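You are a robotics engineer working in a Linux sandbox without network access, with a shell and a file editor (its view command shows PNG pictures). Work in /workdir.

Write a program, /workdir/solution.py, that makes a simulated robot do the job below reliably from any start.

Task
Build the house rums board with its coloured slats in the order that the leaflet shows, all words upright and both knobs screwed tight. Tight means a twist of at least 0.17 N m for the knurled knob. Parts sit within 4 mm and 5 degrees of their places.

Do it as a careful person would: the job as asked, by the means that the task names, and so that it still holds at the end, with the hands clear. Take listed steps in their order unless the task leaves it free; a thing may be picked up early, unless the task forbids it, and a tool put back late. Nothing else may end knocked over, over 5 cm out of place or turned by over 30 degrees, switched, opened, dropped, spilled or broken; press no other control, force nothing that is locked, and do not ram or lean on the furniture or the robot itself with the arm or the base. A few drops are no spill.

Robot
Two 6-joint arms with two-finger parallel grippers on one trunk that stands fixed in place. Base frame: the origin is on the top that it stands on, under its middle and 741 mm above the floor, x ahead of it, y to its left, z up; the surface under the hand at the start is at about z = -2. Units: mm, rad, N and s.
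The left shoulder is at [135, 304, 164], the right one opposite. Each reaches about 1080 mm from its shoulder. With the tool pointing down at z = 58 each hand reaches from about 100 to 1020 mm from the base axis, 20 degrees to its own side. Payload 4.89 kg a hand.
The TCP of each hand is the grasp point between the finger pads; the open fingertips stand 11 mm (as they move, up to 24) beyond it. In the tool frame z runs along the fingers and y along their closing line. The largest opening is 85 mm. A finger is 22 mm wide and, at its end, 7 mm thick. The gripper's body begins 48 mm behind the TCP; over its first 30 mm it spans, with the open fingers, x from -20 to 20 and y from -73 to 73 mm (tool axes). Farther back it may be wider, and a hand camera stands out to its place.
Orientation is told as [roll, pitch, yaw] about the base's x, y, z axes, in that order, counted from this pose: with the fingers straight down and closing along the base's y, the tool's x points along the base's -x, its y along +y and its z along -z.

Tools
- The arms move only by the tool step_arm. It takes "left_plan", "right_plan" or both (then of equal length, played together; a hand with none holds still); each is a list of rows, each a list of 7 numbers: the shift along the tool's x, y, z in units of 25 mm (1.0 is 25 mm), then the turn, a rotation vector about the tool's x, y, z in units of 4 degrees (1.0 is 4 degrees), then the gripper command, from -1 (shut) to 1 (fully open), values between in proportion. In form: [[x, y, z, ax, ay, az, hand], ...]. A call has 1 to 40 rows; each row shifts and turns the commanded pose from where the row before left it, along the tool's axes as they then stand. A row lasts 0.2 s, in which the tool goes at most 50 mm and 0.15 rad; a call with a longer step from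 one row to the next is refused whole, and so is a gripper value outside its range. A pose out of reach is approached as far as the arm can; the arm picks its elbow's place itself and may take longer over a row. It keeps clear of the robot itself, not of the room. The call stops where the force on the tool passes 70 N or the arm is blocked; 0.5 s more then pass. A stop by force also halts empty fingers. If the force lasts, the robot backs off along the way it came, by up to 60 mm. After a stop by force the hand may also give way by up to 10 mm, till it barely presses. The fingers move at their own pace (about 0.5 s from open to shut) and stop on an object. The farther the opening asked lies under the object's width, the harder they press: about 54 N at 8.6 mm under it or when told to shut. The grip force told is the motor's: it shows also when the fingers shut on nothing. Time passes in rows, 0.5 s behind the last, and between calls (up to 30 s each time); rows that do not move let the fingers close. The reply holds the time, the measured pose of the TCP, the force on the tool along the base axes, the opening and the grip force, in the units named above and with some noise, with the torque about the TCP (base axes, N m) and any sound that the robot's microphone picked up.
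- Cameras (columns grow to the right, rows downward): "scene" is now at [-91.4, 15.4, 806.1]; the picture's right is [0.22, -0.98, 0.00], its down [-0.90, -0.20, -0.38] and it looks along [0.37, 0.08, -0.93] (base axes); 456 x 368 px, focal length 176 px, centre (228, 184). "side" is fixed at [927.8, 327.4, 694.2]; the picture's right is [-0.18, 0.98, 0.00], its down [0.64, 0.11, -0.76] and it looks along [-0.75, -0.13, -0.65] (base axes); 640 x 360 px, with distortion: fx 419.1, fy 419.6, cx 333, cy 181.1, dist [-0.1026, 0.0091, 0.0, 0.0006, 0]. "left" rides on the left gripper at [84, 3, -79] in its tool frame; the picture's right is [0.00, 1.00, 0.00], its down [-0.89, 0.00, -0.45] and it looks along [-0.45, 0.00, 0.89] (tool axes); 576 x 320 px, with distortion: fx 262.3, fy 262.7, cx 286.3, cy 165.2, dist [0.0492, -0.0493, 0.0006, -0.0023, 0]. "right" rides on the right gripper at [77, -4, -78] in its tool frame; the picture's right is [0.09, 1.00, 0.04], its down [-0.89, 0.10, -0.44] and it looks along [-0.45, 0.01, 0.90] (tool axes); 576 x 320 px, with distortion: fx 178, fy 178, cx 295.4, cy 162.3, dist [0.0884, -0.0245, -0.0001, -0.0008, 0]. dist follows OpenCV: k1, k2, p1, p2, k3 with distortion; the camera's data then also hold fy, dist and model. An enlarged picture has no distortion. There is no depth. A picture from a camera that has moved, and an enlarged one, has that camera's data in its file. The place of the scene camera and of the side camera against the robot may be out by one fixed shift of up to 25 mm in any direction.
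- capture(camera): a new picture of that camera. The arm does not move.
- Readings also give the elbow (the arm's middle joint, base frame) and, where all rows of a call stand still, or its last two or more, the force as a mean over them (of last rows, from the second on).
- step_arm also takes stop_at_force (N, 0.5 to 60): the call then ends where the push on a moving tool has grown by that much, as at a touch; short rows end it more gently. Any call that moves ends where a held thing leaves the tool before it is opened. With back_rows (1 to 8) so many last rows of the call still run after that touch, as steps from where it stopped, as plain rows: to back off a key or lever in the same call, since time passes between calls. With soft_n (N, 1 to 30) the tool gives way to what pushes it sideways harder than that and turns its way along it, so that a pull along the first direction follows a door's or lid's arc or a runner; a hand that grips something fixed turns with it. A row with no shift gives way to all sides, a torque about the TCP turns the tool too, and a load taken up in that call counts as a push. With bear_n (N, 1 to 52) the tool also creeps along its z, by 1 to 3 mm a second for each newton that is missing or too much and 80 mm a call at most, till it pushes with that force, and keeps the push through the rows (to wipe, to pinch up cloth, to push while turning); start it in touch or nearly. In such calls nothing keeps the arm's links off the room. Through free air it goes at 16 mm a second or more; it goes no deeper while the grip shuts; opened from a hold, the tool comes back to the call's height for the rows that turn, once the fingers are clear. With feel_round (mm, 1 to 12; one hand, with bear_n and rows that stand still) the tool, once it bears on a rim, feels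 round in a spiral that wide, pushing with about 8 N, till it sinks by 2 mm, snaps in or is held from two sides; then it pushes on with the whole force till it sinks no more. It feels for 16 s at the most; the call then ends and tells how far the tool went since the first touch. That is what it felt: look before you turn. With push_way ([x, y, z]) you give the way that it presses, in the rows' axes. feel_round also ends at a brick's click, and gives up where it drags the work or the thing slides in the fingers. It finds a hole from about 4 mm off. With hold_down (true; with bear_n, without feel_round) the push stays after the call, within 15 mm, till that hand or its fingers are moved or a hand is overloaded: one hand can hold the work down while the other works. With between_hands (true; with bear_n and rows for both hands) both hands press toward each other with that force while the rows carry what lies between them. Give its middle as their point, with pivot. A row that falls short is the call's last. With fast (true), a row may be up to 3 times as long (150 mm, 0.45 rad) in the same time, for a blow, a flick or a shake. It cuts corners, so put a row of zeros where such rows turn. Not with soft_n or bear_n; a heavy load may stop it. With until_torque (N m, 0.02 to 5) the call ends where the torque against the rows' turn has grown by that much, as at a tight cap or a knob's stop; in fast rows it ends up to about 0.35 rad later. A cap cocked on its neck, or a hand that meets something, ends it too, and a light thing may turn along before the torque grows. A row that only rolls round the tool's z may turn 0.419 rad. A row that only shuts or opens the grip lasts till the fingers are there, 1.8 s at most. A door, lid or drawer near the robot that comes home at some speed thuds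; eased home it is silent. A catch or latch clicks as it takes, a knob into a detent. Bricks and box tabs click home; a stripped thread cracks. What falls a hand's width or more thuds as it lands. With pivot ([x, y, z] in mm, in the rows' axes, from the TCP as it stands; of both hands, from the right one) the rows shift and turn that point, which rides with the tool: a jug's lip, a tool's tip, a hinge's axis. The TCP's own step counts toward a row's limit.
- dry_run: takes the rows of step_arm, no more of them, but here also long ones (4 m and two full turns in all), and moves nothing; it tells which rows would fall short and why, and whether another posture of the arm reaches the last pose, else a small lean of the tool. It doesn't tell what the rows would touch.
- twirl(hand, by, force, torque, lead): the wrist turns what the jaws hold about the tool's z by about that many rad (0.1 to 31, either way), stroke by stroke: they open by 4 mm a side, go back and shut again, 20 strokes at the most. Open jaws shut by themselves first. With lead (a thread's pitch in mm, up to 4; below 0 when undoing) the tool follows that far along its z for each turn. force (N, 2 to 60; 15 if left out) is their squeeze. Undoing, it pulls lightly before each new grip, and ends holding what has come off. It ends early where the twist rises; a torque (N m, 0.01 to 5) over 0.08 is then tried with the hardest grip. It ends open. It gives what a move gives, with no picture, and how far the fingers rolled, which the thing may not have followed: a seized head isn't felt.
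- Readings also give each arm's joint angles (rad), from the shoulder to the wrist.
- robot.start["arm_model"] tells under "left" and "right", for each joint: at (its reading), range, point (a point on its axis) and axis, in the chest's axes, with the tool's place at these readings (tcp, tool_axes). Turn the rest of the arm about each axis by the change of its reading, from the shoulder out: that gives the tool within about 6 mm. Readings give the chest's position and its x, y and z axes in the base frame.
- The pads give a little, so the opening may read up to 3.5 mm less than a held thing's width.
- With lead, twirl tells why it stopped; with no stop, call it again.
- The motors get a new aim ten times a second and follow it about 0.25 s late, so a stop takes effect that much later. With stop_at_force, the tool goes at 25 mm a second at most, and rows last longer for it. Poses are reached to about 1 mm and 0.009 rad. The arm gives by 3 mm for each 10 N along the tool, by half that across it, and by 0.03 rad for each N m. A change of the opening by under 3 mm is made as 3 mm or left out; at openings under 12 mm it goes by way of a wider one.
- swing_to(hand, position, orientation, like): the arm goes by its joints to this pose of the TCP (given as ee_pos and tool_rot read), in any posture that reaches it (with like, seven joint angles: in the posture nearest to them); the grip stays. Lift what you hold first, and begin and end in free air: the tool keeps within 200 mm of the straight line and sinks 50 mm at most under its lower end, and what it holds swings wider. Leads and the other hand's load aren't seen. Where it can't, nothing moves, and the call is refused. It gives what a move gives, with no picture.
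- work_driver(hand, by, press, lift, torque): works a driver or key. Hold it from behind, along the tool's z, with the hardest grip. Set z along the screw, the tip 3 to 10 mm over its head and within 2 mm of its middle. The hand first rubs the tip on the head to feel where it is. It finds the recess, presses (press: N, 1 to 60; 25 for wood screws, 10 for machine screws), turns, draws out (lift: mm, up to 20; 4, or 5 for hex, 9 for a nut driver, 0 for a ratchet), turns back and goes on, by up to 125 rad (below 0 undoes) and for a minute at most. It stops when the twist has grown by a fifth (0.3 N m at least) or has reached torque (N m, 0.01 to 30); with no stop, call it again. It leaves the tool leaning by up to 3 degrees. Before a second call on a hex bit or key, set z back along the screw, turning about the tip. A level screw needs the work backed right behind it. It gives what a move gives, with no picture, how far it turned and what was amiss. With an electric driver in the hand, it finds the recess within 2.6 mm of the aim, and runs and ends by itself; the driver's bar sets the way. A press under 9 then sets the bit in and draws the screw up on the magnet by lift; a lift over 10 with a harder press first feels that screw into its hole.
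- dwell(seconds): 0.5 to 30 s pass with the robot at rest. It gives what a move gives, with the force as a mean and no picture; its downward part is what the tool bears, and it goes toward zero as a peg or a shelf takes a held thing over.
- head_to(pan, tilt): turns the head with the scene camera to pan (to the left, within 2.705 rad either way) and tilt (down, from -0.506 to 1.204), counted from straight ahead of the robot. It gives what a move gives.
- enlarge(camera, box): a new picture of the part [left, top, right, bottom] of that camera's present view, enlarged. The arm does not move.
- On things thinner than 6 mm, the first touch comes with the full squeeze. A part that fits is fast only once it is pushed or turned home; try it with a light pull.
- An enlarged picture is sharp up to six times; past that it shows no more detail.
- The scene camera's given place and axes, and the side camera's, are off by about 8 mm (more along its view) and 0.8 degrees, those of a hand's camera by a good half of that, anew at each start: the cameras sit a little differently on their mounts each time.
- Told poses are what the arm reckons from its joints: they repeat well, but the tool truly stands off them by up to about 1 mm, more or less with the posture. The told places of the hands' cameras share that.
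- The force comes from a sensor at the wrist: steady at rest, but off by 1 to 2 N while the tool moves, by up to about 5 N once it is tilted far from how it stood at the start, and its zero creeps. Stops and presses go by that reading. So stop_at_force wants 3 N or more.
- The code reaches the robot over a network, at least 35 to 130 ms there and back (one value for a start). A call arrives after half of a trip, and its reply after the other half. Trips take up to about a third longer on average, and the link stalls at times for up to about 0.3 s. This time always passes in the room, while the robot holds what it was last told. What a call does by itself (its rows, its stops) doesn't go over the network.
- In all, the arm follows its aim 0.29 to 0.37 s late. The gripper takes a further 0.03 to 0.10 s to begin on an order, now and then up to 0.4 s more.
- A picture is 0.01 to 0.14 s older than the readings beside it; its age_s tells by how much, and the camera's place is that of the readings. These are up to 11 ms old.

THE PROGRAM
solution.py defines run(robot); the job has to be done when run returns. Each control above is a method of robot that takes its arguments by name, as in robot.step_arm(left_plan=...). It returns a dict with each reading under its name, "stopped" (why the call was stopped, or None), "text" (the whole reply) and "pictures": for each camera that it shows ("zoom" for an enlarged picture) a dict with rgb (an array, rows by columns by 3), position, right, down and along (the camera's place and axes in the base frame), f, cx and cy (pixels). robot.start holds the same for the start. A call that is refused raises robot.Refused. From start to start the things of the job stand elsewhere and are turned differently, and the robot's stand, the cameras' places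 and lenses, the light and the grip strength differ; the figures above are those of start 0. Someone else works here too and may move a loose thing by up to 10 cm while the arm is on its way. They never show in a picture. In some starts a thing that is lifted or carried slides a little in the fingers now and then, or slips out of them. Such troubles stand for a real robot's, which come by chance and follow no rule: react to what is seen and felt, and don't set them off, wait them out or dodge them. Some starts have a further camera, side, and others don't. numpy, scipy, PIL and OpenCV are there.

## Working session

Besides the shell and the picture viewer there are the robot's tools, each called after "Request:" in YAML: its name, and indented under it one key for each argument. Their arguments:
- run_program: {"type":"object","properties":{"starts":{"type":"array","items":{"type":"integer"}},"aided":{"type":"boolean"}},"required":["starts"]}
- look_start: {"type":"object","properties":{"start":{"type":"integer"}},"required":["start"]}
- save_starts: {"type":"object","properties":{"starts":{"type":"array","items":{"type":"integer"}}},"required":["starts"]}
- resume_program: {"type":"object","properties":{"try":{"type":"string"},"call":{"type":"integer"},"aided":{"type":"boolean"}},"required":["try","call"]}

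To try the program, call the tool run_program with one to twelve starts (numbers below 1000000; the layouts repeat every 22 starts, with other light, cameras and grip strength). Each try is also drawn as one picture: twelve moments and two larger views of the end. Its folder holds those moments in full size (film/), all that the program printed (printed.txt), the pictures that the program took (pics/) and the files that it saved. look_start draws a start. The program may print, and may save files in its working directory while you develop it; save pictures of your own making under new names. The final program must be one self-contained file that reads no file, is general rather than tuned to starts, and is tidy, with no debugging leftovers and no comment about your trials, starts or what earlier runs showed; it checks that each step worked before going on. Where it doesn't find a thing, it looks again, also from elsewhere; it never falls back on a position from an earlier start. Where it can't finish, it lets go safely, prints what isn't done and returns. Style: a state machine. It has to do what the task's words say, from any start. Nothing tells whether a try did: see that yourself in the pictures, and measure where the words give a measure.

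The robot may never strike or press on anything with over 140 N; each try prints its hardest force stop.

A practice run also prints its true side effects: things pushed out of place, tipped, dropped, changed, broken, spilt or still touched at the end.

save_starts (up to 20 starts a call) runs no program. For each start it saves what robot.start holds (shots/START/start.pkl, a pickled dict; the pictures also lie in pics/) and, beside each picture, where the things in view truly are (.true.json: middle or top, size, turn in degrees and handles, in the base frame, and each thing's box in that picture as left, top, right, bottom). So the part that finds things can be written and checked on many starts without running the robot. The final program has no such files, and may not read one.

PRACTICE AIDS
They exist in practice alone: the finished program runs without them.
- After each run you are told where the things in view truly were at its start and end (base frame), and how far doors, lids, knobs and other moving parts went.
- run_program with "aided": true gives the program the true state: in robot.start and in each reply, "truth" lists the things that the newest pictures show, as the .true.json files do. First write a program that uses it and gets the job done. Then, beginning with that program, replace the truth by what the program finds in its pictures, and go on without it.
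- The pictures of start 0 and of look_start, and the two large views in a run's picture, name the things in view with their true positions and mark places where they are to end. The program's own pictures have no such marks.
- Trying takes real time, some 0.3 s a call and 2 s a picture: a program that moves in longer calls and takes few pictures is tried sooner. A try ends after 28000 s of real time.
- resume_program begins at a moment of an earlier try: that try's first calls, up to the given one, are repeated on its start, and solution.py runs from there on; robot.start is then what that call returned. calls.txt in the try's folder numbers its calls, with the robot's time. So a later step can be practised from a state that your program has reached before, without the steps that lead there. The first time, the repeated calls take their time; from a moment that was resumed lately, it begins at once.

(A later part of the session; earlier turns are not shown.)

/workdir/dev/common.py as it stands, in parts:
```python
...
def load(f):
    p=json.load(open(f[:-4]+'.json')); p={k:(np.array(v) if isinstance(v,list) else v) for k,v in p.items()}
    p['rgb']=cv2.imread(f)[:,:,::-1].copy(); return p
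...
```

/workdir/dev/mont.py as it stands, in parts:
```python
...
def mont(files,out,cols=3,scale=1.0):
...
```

Request:
run_program:
  starts: [12,13,14,15,16,17,18,19,20,21]
  aided: true

```text
start 12: the program ran to its end; ended at 115 s after 69 calls; force stops 0; side effects: none; picture: runs/014_start12/film.png
truly, at the start (base frame, mm): board foot middle [288.0, -2.0, 15.0], turned 88.0 degrees; grooved post middle [384.0, -135.0, 110.0], turned -92.0 degrees; grooved post middle [452.0, -134.0, 110.0], turned -89.0 degrees; hibiscus slat middle [267.0, 242.0, 16.0], turned 85.0 degrees; mint slat middle [184.0, 249.0, 16.0], turned 85.0 degrees; banana slat middle [350.0, 235.0, 16.0], turned 85.0 degrees; coconut slat middle [309.0, 239.0, 16.0], turned -95.0 degrees; coffee slat middle [226.0, 245.0, 16.0], turned -95.0 degrees; title rail middle [139.0, 30.0, 10.0], turned 80.0 degrees; knurled knob middle [463.0, 46.0, 4.0], turned -67.0 degrees; knurled knob middle [357.0, -244.0, 4.0], turned -140.0 degrees; leaflet middle [638.0, -25.0, 128.0], turned -96.0 degrees; post block middle [418.0, -134.0, 13.0], turned -89.0 degrees; slat block middle [267.0, 242.0, 3.0], turned -95.0 degrees
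truly, at the end (base frame, mm): board foot middle [250.0, -75.0, 15.0], turned 88.0 degrees; grooved post middle [384.0, -135.0, 110.0], turned -92.0 degrees; grooved post middle [452.0, -134.0, 110.0], turned -89.0 degrees; hibiscus slat middle [267.0, 242.0, 16.0], turned 85.0 degrees; mint slat middle [184.0, 249.0, 16.0], turned 85.0 degrees; banana slat middle [350.0, 235.0, 16.0], turned 85.0 degrees; coconut slat middle [309.0, 239.0, 16.0], turned -95.0 degrees; coffee slat middle [226.0, 245.0, 16.0], turned -95.0 degrees; title rail middle [139.0, 30.0, 10.0], turned 80.0 degrees; knurled knob middle [463.0, 46.0, 4.0], turned -67.0 degrees; knurled knob middle [357.0, -244.0, 4.0], turned -140.0 degrees

start 13: the program ran to its end; ended at 107 s after 66 calls; force stops 0; side effects: none; picture: runs/014_start13/film.png
truly, at the start (base frame, mm): board foot middle [250.0, 52.0, 19.0], turned -88.0 degrees; grooved post middle [334.0, -143.0, 120.0], turned 56.0 degrees; grooved post middle [395.0, -184.0, 120.0], turned -124.0 degrees; hibiscus slat middle [224.0, 416.0, 20.0], turned 71.0 degrees; mint slat middle [182.0, 430.0, 20.0], turned 71.0 degrees; banana slat middle [267.0, 402.0, 20.0], turned 71.0 degrees; coconut slat middle [309.0, 388.0, 20.0], turned 71.0 degrees; coffee slat middle [351.0, 373.0, 20.0], turned 71.0 degrees; title rail middle [393.0, 69.0, 13.0], turned 61.0 degrees; knurled knob middle [125.0, -194.0, 8.0], turned -138.0 degrees; knurled knob middle [156.0, 56.0, 8.0], turned 99.0 degrees; leaflet middle [645.0, 57.0, 127.0], turned -86.0 degrees; post block middle [364.0, -164.0, 16.0], turned -124.0 degrees
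truly, at the end (base frame, mm): board foot middle [250.0, 52.0, 19.0], turned -88.0 degrees; grooved post middle [334.0, -143.0, 120.0], turned 56.0 degrees; grooved post middle [395.0, -184.0, 120.0], turned -124.0 degrees; hibiscus slat middle [224.0, 416.0, 20.0], turned 71.0 degrees; mint slat middle [182.0, 430.0, 20.0], turned 71.0 degrees; banana slat middle [267.0, 402.0, 20.0], turned 71.0 degrees; coconut slat middle [309.0, 388.0, 20.0], turned 71.0 degrees; coffee slat middle [351.0, 373.0, 20.0], turned 71.0 degrees; title rail middle [393.0, 69.0, 13.0], turned 61.0 degrees; knurled knob middle [125.0, -194.0, 8.0], turned -138.0 degrees; knurled knob middle [156.0, 56.0, 8.0], turned 99.0 degrees

start 14: the program ran to its end; ended at 108 s after 69 calls; force stops 0; side effects: none; picture: runs/014_start14/film.png
truly, at the start (base frame, mm): board foot middle [365.0, 153.0, 15.0], turned -139.0 degrees; grooved post middle [242.0, -140.0, 110.0], turned 64.0 degrees; grooved post middle [304.0, -169.0, 110.0], turned -116.0 degrees; mint slat middle [438.0, 419.0, 15.0], turned 65.0 degrees; hibiscus slat middle [324.0, 472.0, 15.0], turned -115.0 degrees; coconut slat middle [400.0, 437.0, 15.0], turned 65.0 degrees; banana slat middle [476.0, 401.0, 15.0], turned 65.0 degrees; coffee slat middle [362.0, 454.0, 15.0], turned -115.0 degrees; title rail middle [100.0, 205.0, 9.0], turned -112.0 degrees; knurled knob middle [504.0, -88.0, 4.0], turned -116.0 degrees; knurled knob middle [457.0, -27.0, 4.0], turned 40.0 degrees; slat block middle [400.0, 437.0, 2.0], turned -115.0 degrees; leaflet middle [658.0, 12.0, 138.0], turned -95.0 degrees; post block middle [273.0, -155.0, 12.0], turned -116.0 degrees
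truly, at the end (base frame, mm): board foot middle [365.0, 153.0, 15.0], turned -139.0 degrees; grooved post middle [242.0, -140.0, 110.0], turned 64.0 degrees; grooved post middle [304.0, -169.0, 110.0], turned -116.0 degrees; mint slat middle [438.0, 419.0, 15.0], turned 65.0 degrees; hibiscus slat middle [324.0, 472.0, 15.0], turned -115.0 degrees; coconut slat middle [400.0, 437.0, 15.0], turned 65.0 degrees; banana slat middle [476.0, 401.0, 15.0], turned 65.0 degrees; coffee slat middle [362.0, 454.0, 15.0], turned -115.0 degrees; title rail middle [100.0, 205.0, 9.0], turned -112.0 degrees; knurled knob middle [504.0, -88.0, 4.0], turned -116.0 degrees; knurled knob middle [457.0, -27.0, 4.0], turned 40.0 degrees

start 15: the program ran to its end; ended at 109 s after 69 calls; force stops 0; side effects: none; picture: runs/014_start15/film.png
truly, at the start (base frame, mm): board foot middle [376.0, 24.0, 14.0], turned -98.0 degrees; grooved post middle [361.0, -252.0, 109.0], turned 98.0 degrees; grooved post middle [429.0, -242.0, 109.0], turned -82.0 degrees; hibiscus slat middle [500.0, 295.0, 15.0], turned 96.0 degrees; coffee slat middle [334.0, 279.0, 15.0], turned 96.0 degrees; coconut slat middle [458.0, 291.0, 15.0], turned 96.0 degrees; banana slat middle [375.0, 283.0, 15.0], turned 96.0 degrees; mint slat middle [417.0, 287.0, 15.0], turned 96.0 degrees; title rail middle [201.0, -72.0, 8.0], turned 78.0 degrees; knurled knob middle [440.0, -60.0, 3.0], turned -173.0 degrees; knurled knob middle [376.0, -152.0, 3.0], turned -162.0 degrees; leaflet middle [663.0, -129.0, 120.0], turned -92.0 degrees; post block middle [395.0, -247.0, 11.0], turned -82.0 degrees; slat block middle [417.0, 287.0, 2.0], turned -84.0 degrees
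truly, at the end (base frame, mm): board foot middle [376.0, 24.0, 14.0], turned -98.0 degrees; grooved post middle [361.0, -252.0, 109.0], turned 98.0 degrees; grooved post middle [429.0, -242.0, 109.0], turned -82.0 degrees; hibiscus slat middle [500.0, 295.0, 15.0], turned 96.0 degrees; coffee slat middle [334.0, 279.0, 15.0], turned 96.0 degrees; coconut slat middle [458.0, 291.0, 15.0], turned 96.0 degrees; banana slat middle [375.0, 283.0, 15.0], turned 96.0 degrees; mint slat middle [417.0, 287.0, 15.0], turned 96.0 degrees; title rail middle [201.0, -72.0, 8.0], turned 78.0 degrees; knurled knob middle [440.0, -60.0, 3.0], turned -173.0 degrees; knurled knob middle [376.0, -152.0, 3.0], turned -162.0 degrees

start 16: the program ran to its end; ended at 105 s after 67 calls; force stops 0; side effects: none; picture: runs/014_start16/film.png
truly, at the start (base frame, mm): board foot middle [379.0, -124.0, 20.0], turned -101.0 degrees; grooved post middle [421.0, -348.0, 122.0], turned 62.0 degrees; grooved post middle [486.0, -383.0, 122.0], turned -118.0 degrees; banana slat middle [193.0, 154.0, 21.0], turned 116.0 degrees; coffee slat middle [314.0, 214.0, 21.0], turned -64.0 degrees; coconut slat middle [153.0, 134.0, 21.0], turned -64.0 degrees; hibiscus slat middle [233.0, 174.0, 21.0], turned -64.0 degrees; mint slat middle [274.0, 194.0, 21.0], turned -64.0 degrees; title rail middle [253.0, -278.0, 14.0], turned 95.0 degrees; knurled knob middle [197.0, -60.0, 8.0], turned 48.0 degrees; knurled knob middle [114.0, -241.0, 8.0], turned -31.0 degrees; leaflet middle [664.0, -95.0, 137.0], turned -88.0 degrees; post block middle [454.0, -365.0, 17.0], turned -118.0 degrees
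truly, at the end (base frame, mm): board foot middle [379.0, -124.0, 20.0], turned -101.0 degrees; grooved post middle [421.0, -348.0, 122.0], turned 62.0 degrees; grooved post middle [486.0, -383.0, 122.0], turned -118.0 degrees; banana slat middle [193.0, 154.0, 21.0], turned 116.0 degrees; coffee slat middle [314.0, 214.0, 21.0], turned -64.0 degrees; coconut slat middle [153.0, 134.0, 21.0], turned -64.0 degrees; hibiscus slat middle [233.0, 174.0, 21.0], turned -64.0 degrees; mint slat middle [274.0, 194.0, 21.0], turned -64.0 degrees; title rail middle [253.0, -278.0, 14.0], turned 95.0 degrees; knurled knob middle [197.0, -60.0, 8.0], turned 48.0 degrees; knurled knob middle [114.0, -241.0, 8.0], turned -31.0 degrees

start 17: the program ran to its end; ended at 98 s after 64 calls; force stops 0; side effects: none; picture: runs/014_start17/film.png
truly, at the start (base frame, mm): board foot middle [337.0, 99.0, 13.0], turned -158.0 degrees; grooved post middle [263.0, -118.0, 107.0], turned 89.0 degrees; grooved post middle [331.0, -120.0, 107.0], turned 91.0 degrees; mint slat middle [288.0, 357.0, 14.0], turned -100.0 degrees; hibiscus slat middle [247.0, 364.0, 14.0], turned -100.0 degrees; coffee slat middle [369.0, 342.0, 14.0], turned 80.0 degrees; banana slat middle [329.0, 349.0, 14.0], turned 80.0 degrees; coconut slat middle [410.0, 334.0, 14.0], turned 80.0 degrees; title rail middle [92.0, 108.0, 7.0], turned -83.0 degrees; knurled knob middle [400.0, -92.0, 2.0], turned -59.0 degrees; knurled knob middle [135.0, -86.0, 2.0], turned -61.0 degrees; leaflet middle [613.0, 242.0, 131.0], turned -88.0 degrees; post block middle [297.0, -119.0, 10.0], turned -91.0 degrees; slat block middle [329.0, 349.0, 1.0], turned -100.0 degrees
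truly, at the end (base frame, mm): board foot middle [337.0, 99.0, 13.0], turned -158.0 degrees; grooved post middle [263.0, -118.0, 107.0], turned 89.0 degrees; grooved post middle [331.0, -120.0, 107.0], turned 91.0 degrees; mint slat middle [288.0, 357.0, 14.0], turned -100.0 degrees; hibiscus slat middle [247.0, 364.0, 14.0], turned -100.0 degrees; coffee slat middle [369.0, 342.0, 14.0], turned 80.0 degrees; banana slat middle [329.0, 349.0, 14.0], turned 80.0 degrees; coconut slat middle [410.0, 334.0, 14.0], turned 80.0 degrees; title rail middle [92.0, 108.0, 7.0], turned -83.0 degrees; knurled knob middle [400.0, -92.0, 2.0], turned -59.0 degrees; knurled knob middle [135.0, -86.0, 2.0], turned -61.0 degrees

start 18: the program ran to its end; ended at 106 s after 67 calls; force stops 0; side effects: none; picture: runs/014_start18/film.png
truly, at the start (base frame, mm): board foot middle [382.0, -14.0, 12.0], turned 78.0 degrees; grooved post middle [433.0, -238.0, 105.0], turned 82.0 degrees; grooved post middle [500.0, -247.0, 105.0], turned 84.0 degrees; mint slat middle [321.0, 244.0, 13.0], turned 93.0 degrees; coffee slat middle [280.0, 242.0, 13.0], turned 93.0 degrees; coconut slat middle [239.0, 239.0, 13.0], turned -87.0 degrees; banana slat middle [198.0, 237.0, 13.0], turned -87.0 degrees; hibiscus slat middle [362.0, 247.0, 13.0], turned 93.0 degrees; title rail middle [300.0, -229.0, 7.0], turned 97.0 degrees; knurled knob middle [470.0, -106.0, 2.0], turned 28.0 degrees; knurled knob middle [72.0, -221.0, 2.0], turned -80.0 degrees; leaflet middle [626.0, 44.0, 124.0], turned -89.0 degrees; post block middle [467.0, -242.0, 9.0], turned -98.0 degrees; slat block middle [280.0, 242.0, 0.0], turned -87.0 degrees
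truly, at the end (base frame, mm): board foot middle [382.0, -14.0, 12.0], turned 78.0 degrees; grooved post middle [433.0, -238.0, 105.0], turned 82.0 degrees; grooved post middle [500.0, -247.0, 105.0], turned 84.0 degrees; mint slat middle [321.0, 244.0, 13.0], turned 93.0 degrees; coffee slat middle [280.0, 242.0, 13.0], turned 93.0 degrees; coconut slat middle [239.0, 239.0, 13.0], turned -87.0 degrees; banana slat middle [198.0, 237.0, 13.0], turned -87.0 degrees; hibiscus slat middle [362.0, 247.0, 13.0], turned 93.0 degrees; title rail middle [300.0, -229.0, 7.0], turned 97.0 degrees; knurled knob middle [470.0, -106.0, 2.0], turned 28.0 degrees; knurled knob middle [72.0, -221.0, 2.0], turned -80.0 degrees

start 19: the program ran to its end; ended at 101 s after 62 calls; force stops 0; side effects: none; picture: runs/014_start19/film.png
truly, at the start (base frame, mm): board foot middle [350.0, -138.0, 13.0], turned 121.0 degrees; grooved post middle [315.0, -372.0, 115.0], turned 110.0 degrees; grooved post middle [384.0, -346.0, 115.0], turned -70.0 degrees; hibiscus slat middle [145.0, 144.0, 14.0], turned 93.0 degrees; mint slat middle [280.0, 151.0, 14.0], turned 93.0 degrees; banana slat middle [325.0, 153.0, 14.0], turned 93.0 degrees; coconut slat middle [190.0, 146.0, 14.0], turned -87.0 degrees; coffee slat middle [235.0, 149.0, 14.0], turned -87.0 degrees; title rail middle [185.0, -141.0, 7.0], turned -84.0 degrees; knurled knob middle [117.0, -238.0, 1.0], turned 21.0 degrees; knurled knob middle [199.0, -417.0, 1.0], turned -12.0 degrees; post block middle [349.0, -359.0, 10.0], turned -70.0 degrees; leaflet middle [622.0, -156.0, 118.0], turned -91.0 degrees; slat block middle [235.0, 149.0, 0.0], turned -87.0 degrees
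truly, at the end (base frame, mm): board foot middle [350.0, -138.0, 13.0], turned 121.0 degrees; grooved post middle [315.0, -372.0, 115.0], turned 110.0 degrees; grooved post middle [384.0, -346.0, 115.0], turned -70.0 degrees; hibiscus slat middle [145.0, 144.0, 14.0], turned 93.0 degrees; mint slat middle [280.0, 151.0, 14.0], turned 93.0 degrees; banana slat middle [325.0, 153.0, 14.0], turned 93.0 degrees; coconut slat middle [190.0, 146.0, 14.0], turned -87.0 degrees; coffee slat middle [235.0, 149.0, 14.0], turned -87.0 degrees; title rail middle [185.0, -141.0, 7.0], turned -84.0 degrees; knurled knob middle [117.0, -238.0, 1.0], turned 21.0 degrees; knurled knob middle [199.0, -417.0, 1.0], turned -12.0 degrees

start 20: the program ran to its end; ended at 112 s after 70 calls; force stops 0; side effects: none; picture: runs/014_start20/film.png
truly, at the start (base frame, mm): board foot middle [212.0, -18.0, 15.0], turned -90.0 degrees; grooved post middle [185.0, -223.0, 111.0], turned 97.0 degrees; grooved post middle [254.0, -215.0, 111.0], turned -83.0 degrees; mint slat middle [312.0, 314.0, 16.0], turned -48.0 degrees; coffee slat middle [281.0, 286.0, 16.0], turned -48.0 degrees; coconut slat middle [375.0, 372.0, 16.0], turned 132.0 degrees; banana slat middle [343.0, 343.0, 16.0], turned -48.0 degrees; hibiscus slat middle [250.0, 257.0, 16.0], turned -48.0 degrees; title rail middle [4.0, 173.0, 9.0], turned 71.0 degrees; knurled knob middle [367.0, -242.0, 4.0], turned -124.0 degrees; knurled knob middle [91.0, 9.0, 4.0], turned 127.0 degrees; leaflet middle [551.0, 26.0, 129.0], turned -100.0 degrees
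truly, at the end (base frame, mm): board foot middle [212.0, -18.0, 15.0], turned -90.0 degrees; grooved post middle [185.0, -223.0, 111.0], turned 97.0 degrees; grooved post middle [254.0, -215.0, 111.0], turned -83.0 degrees; mint slat middle [312.0, 314.0, 16.0], turned -48.0 degrees; coffee slat middle [281.0, 286.0, 16.0], turned -48.0 degrees; coconut slat middle [375.0, 372.0, 16.0], turned 132.0 degrees; banana slat middle [343.0, 343.0, 16.0], turned -48.0 degrees; hibiscus slat middle [250.0, 257.0, 16.0], turned -48.0 degrees; title rail middle [4.0, 173.0, 9.0], turned 71.0 degrees; knurled knob middle [367.0, -242.0, 4.0], turned -124.0 degrees; knurled knob middle [91.0, 9.0, 4.0], turned 127.0 degrees

start 21: the program ran to its end; ended at 117 s after 70 calls; force stops 0; side effects: none; picture: runs/014_start21/film.png
truly, at the start (base frame, mm): board foot middle [288.0, 62.0, 13.0], turned 81.0 degrees; grooved post middle [251.0, -156.0, 109.0], turned 110.0 degrees; grooved post middle [316.0, -131.0, 109.0], turned -70.0 degrees; hibiscus slat middle [492.0, 355.0, 14.0], turned -94.0 degrees; mint slat middle [535.0, 353.0, 14.0], turned -94.0 degrees; banana slat middle [408.0, 361.0, 14.0], turned -94.0 degrees; coconut slat middle [365.0, 363.0, 14.0], turned -94.0 degrees; coffee slat middle [450.0, 358.0, 14.0], turned 86.0 degrees; title rail middle [464.0, 118.0, 8.0], turned -82.0 degrees; knurled knob middle [152.0, 19.0, 2.0], turned -96.0 degrees; knurled knob middle [386.0, -28.0, 2.0], turned 46.0 degrees; leaflet middle [671.0, 60.0, 116.0], turned -91.0 degrees; slat block middle [450.0, 358.0, 1.0], turned -94.0 degrees; post block middle [284.0, -144.0, 10.0], turned -70.0 degrees
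truly, at the end (base frame, mm): board foot middle [288.0, 62.0, 13.0], turned 81.0 degrees; grooved post middle [251.0, -156.0, 109.0], turned 110.0 degrees; grooved post middle [316.0, -131.0, 109.0], turned -70.0 degrees; hibiscus slat middle [492.0, 355.0, 14.0], turned -94.0 degrees; mint slat middle [535.0, 353.0, 14.0], turned -94.0 degrees; banana slat middle [408.0, 361.0, 14.0], turned -94.0 degrees; coconut slat middle [365.0, 363.0, 14.0], turned -94.0 degrees; coffee slat middle [450.0, 358.0, 14.0], turned 86.0 degrees; title rail middle [464.0, 118.0, 8.0], turned -82.0 degrees; knurled knob middle [152.0, 19.0, 2.0], turned -96.0 degrees; knurled knob middle [386.0, -28.0, 2.0], turned 46.0 degrees
```

```bash
cd /workdir; ls runs/013_start0; mkdir -p dev/data; for d in runs/013_start* runs/014_start*; do cp $d/data.pkl dev/data/${d##*start}.pkl; done; ls dev/data
cd dev; python3 -c "
import pickle;from mont import mont
D=[pickle.load(open(f'data/{s}.pkl','rb')) for s in range(22)]
print(D[0]['mosaic']['rgb'].shape,D[0]['mosaic']['f'])
mont([D[s]['mosaic']['rgb'][:,:,::-1].copy() for s in(0,5,7,12,18,20)],'m.png',3,.75)
for d in D: 
  F=[t for t in d['truth'] if 'foot' in t['name']][0]; print([round(d['touch'+h][0]-F['foot_top_z'][1],1) for h in('left','right') if 'touch'+h in d],end='')
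" | sed 's/np.float64//g'
```

```text
calls.txt
data.pkl
film
film.png
pics
printed.txt
solution.py
0.pkl
1.pkl
10.pkl
11.pkl
12.pkl
13.pkl
14.pkl
15.pkl
16.pkl
17.pkl
18.pkl
19.pkl
2.pkl
20.pkl
21.pkl
3.pkl
4.pkl
5.pkl
6.pkl
7.pkl
8.pkl
9.pkl
(699, 866, 3) 657.2524625869711
[(23.6), (24.1)][(23.5), (23.7)][(23.5), (24.0)][(23.6), (23.8)][(23.8), (24.2)][(23.8), (23.7)][(24.0), (23.5)][(23.4), (23.4)][(24.2), (23.9)][(23.3), (23.4)][(23.3), (23.4)][(23.3), (24.0)][(24.3), (23.9)][(24.1), (23.3)][(23.8), (23.7)][(23.7), (24.1)][(23.2), (23.7)][(22.9), (23.7)][(24.0), (24.4)][(24.1), (24.5)][(24.4), (23.9)][(23.5), (23.2)]
```

View /workdir/dev/m.png

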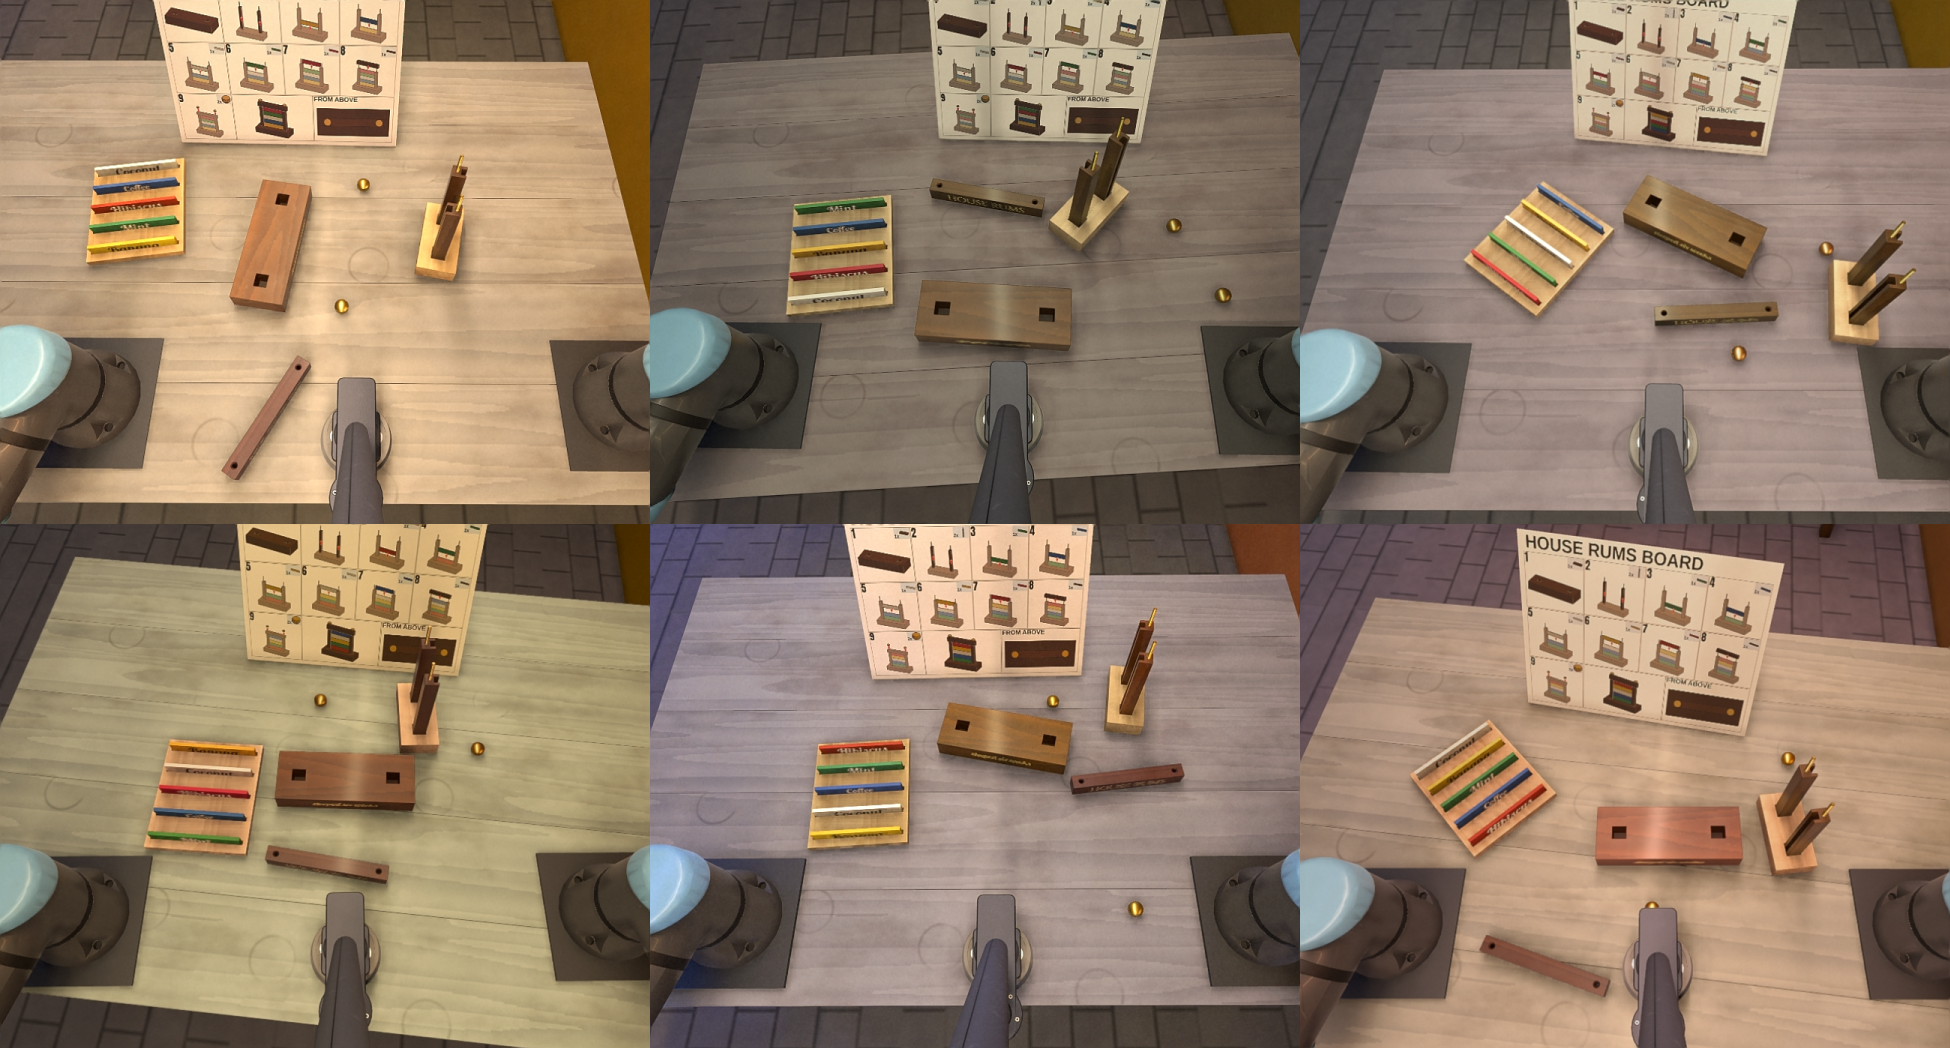

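```bash
cd /workdir && ls && ls dev dev/src && cat dev/build.sh
```

```text
__pycache__
dev
pics
runs
shots
solution.py
start0
dev:
base0.py
base1.py
build.sh
common.py
data
h_collect.py
lay.py
lay1.png
lay2.png
m.png
mont.py
src

dev/src:
10_geometry.py
30_camera.py
60_arm.py
#!/bin/bash
cd /workdir; cat dev/src/*.py "$@" > solution.py; python3 -m pyflakes solution.py 2>/dev/null; python3 -m py_compile solution.py
```

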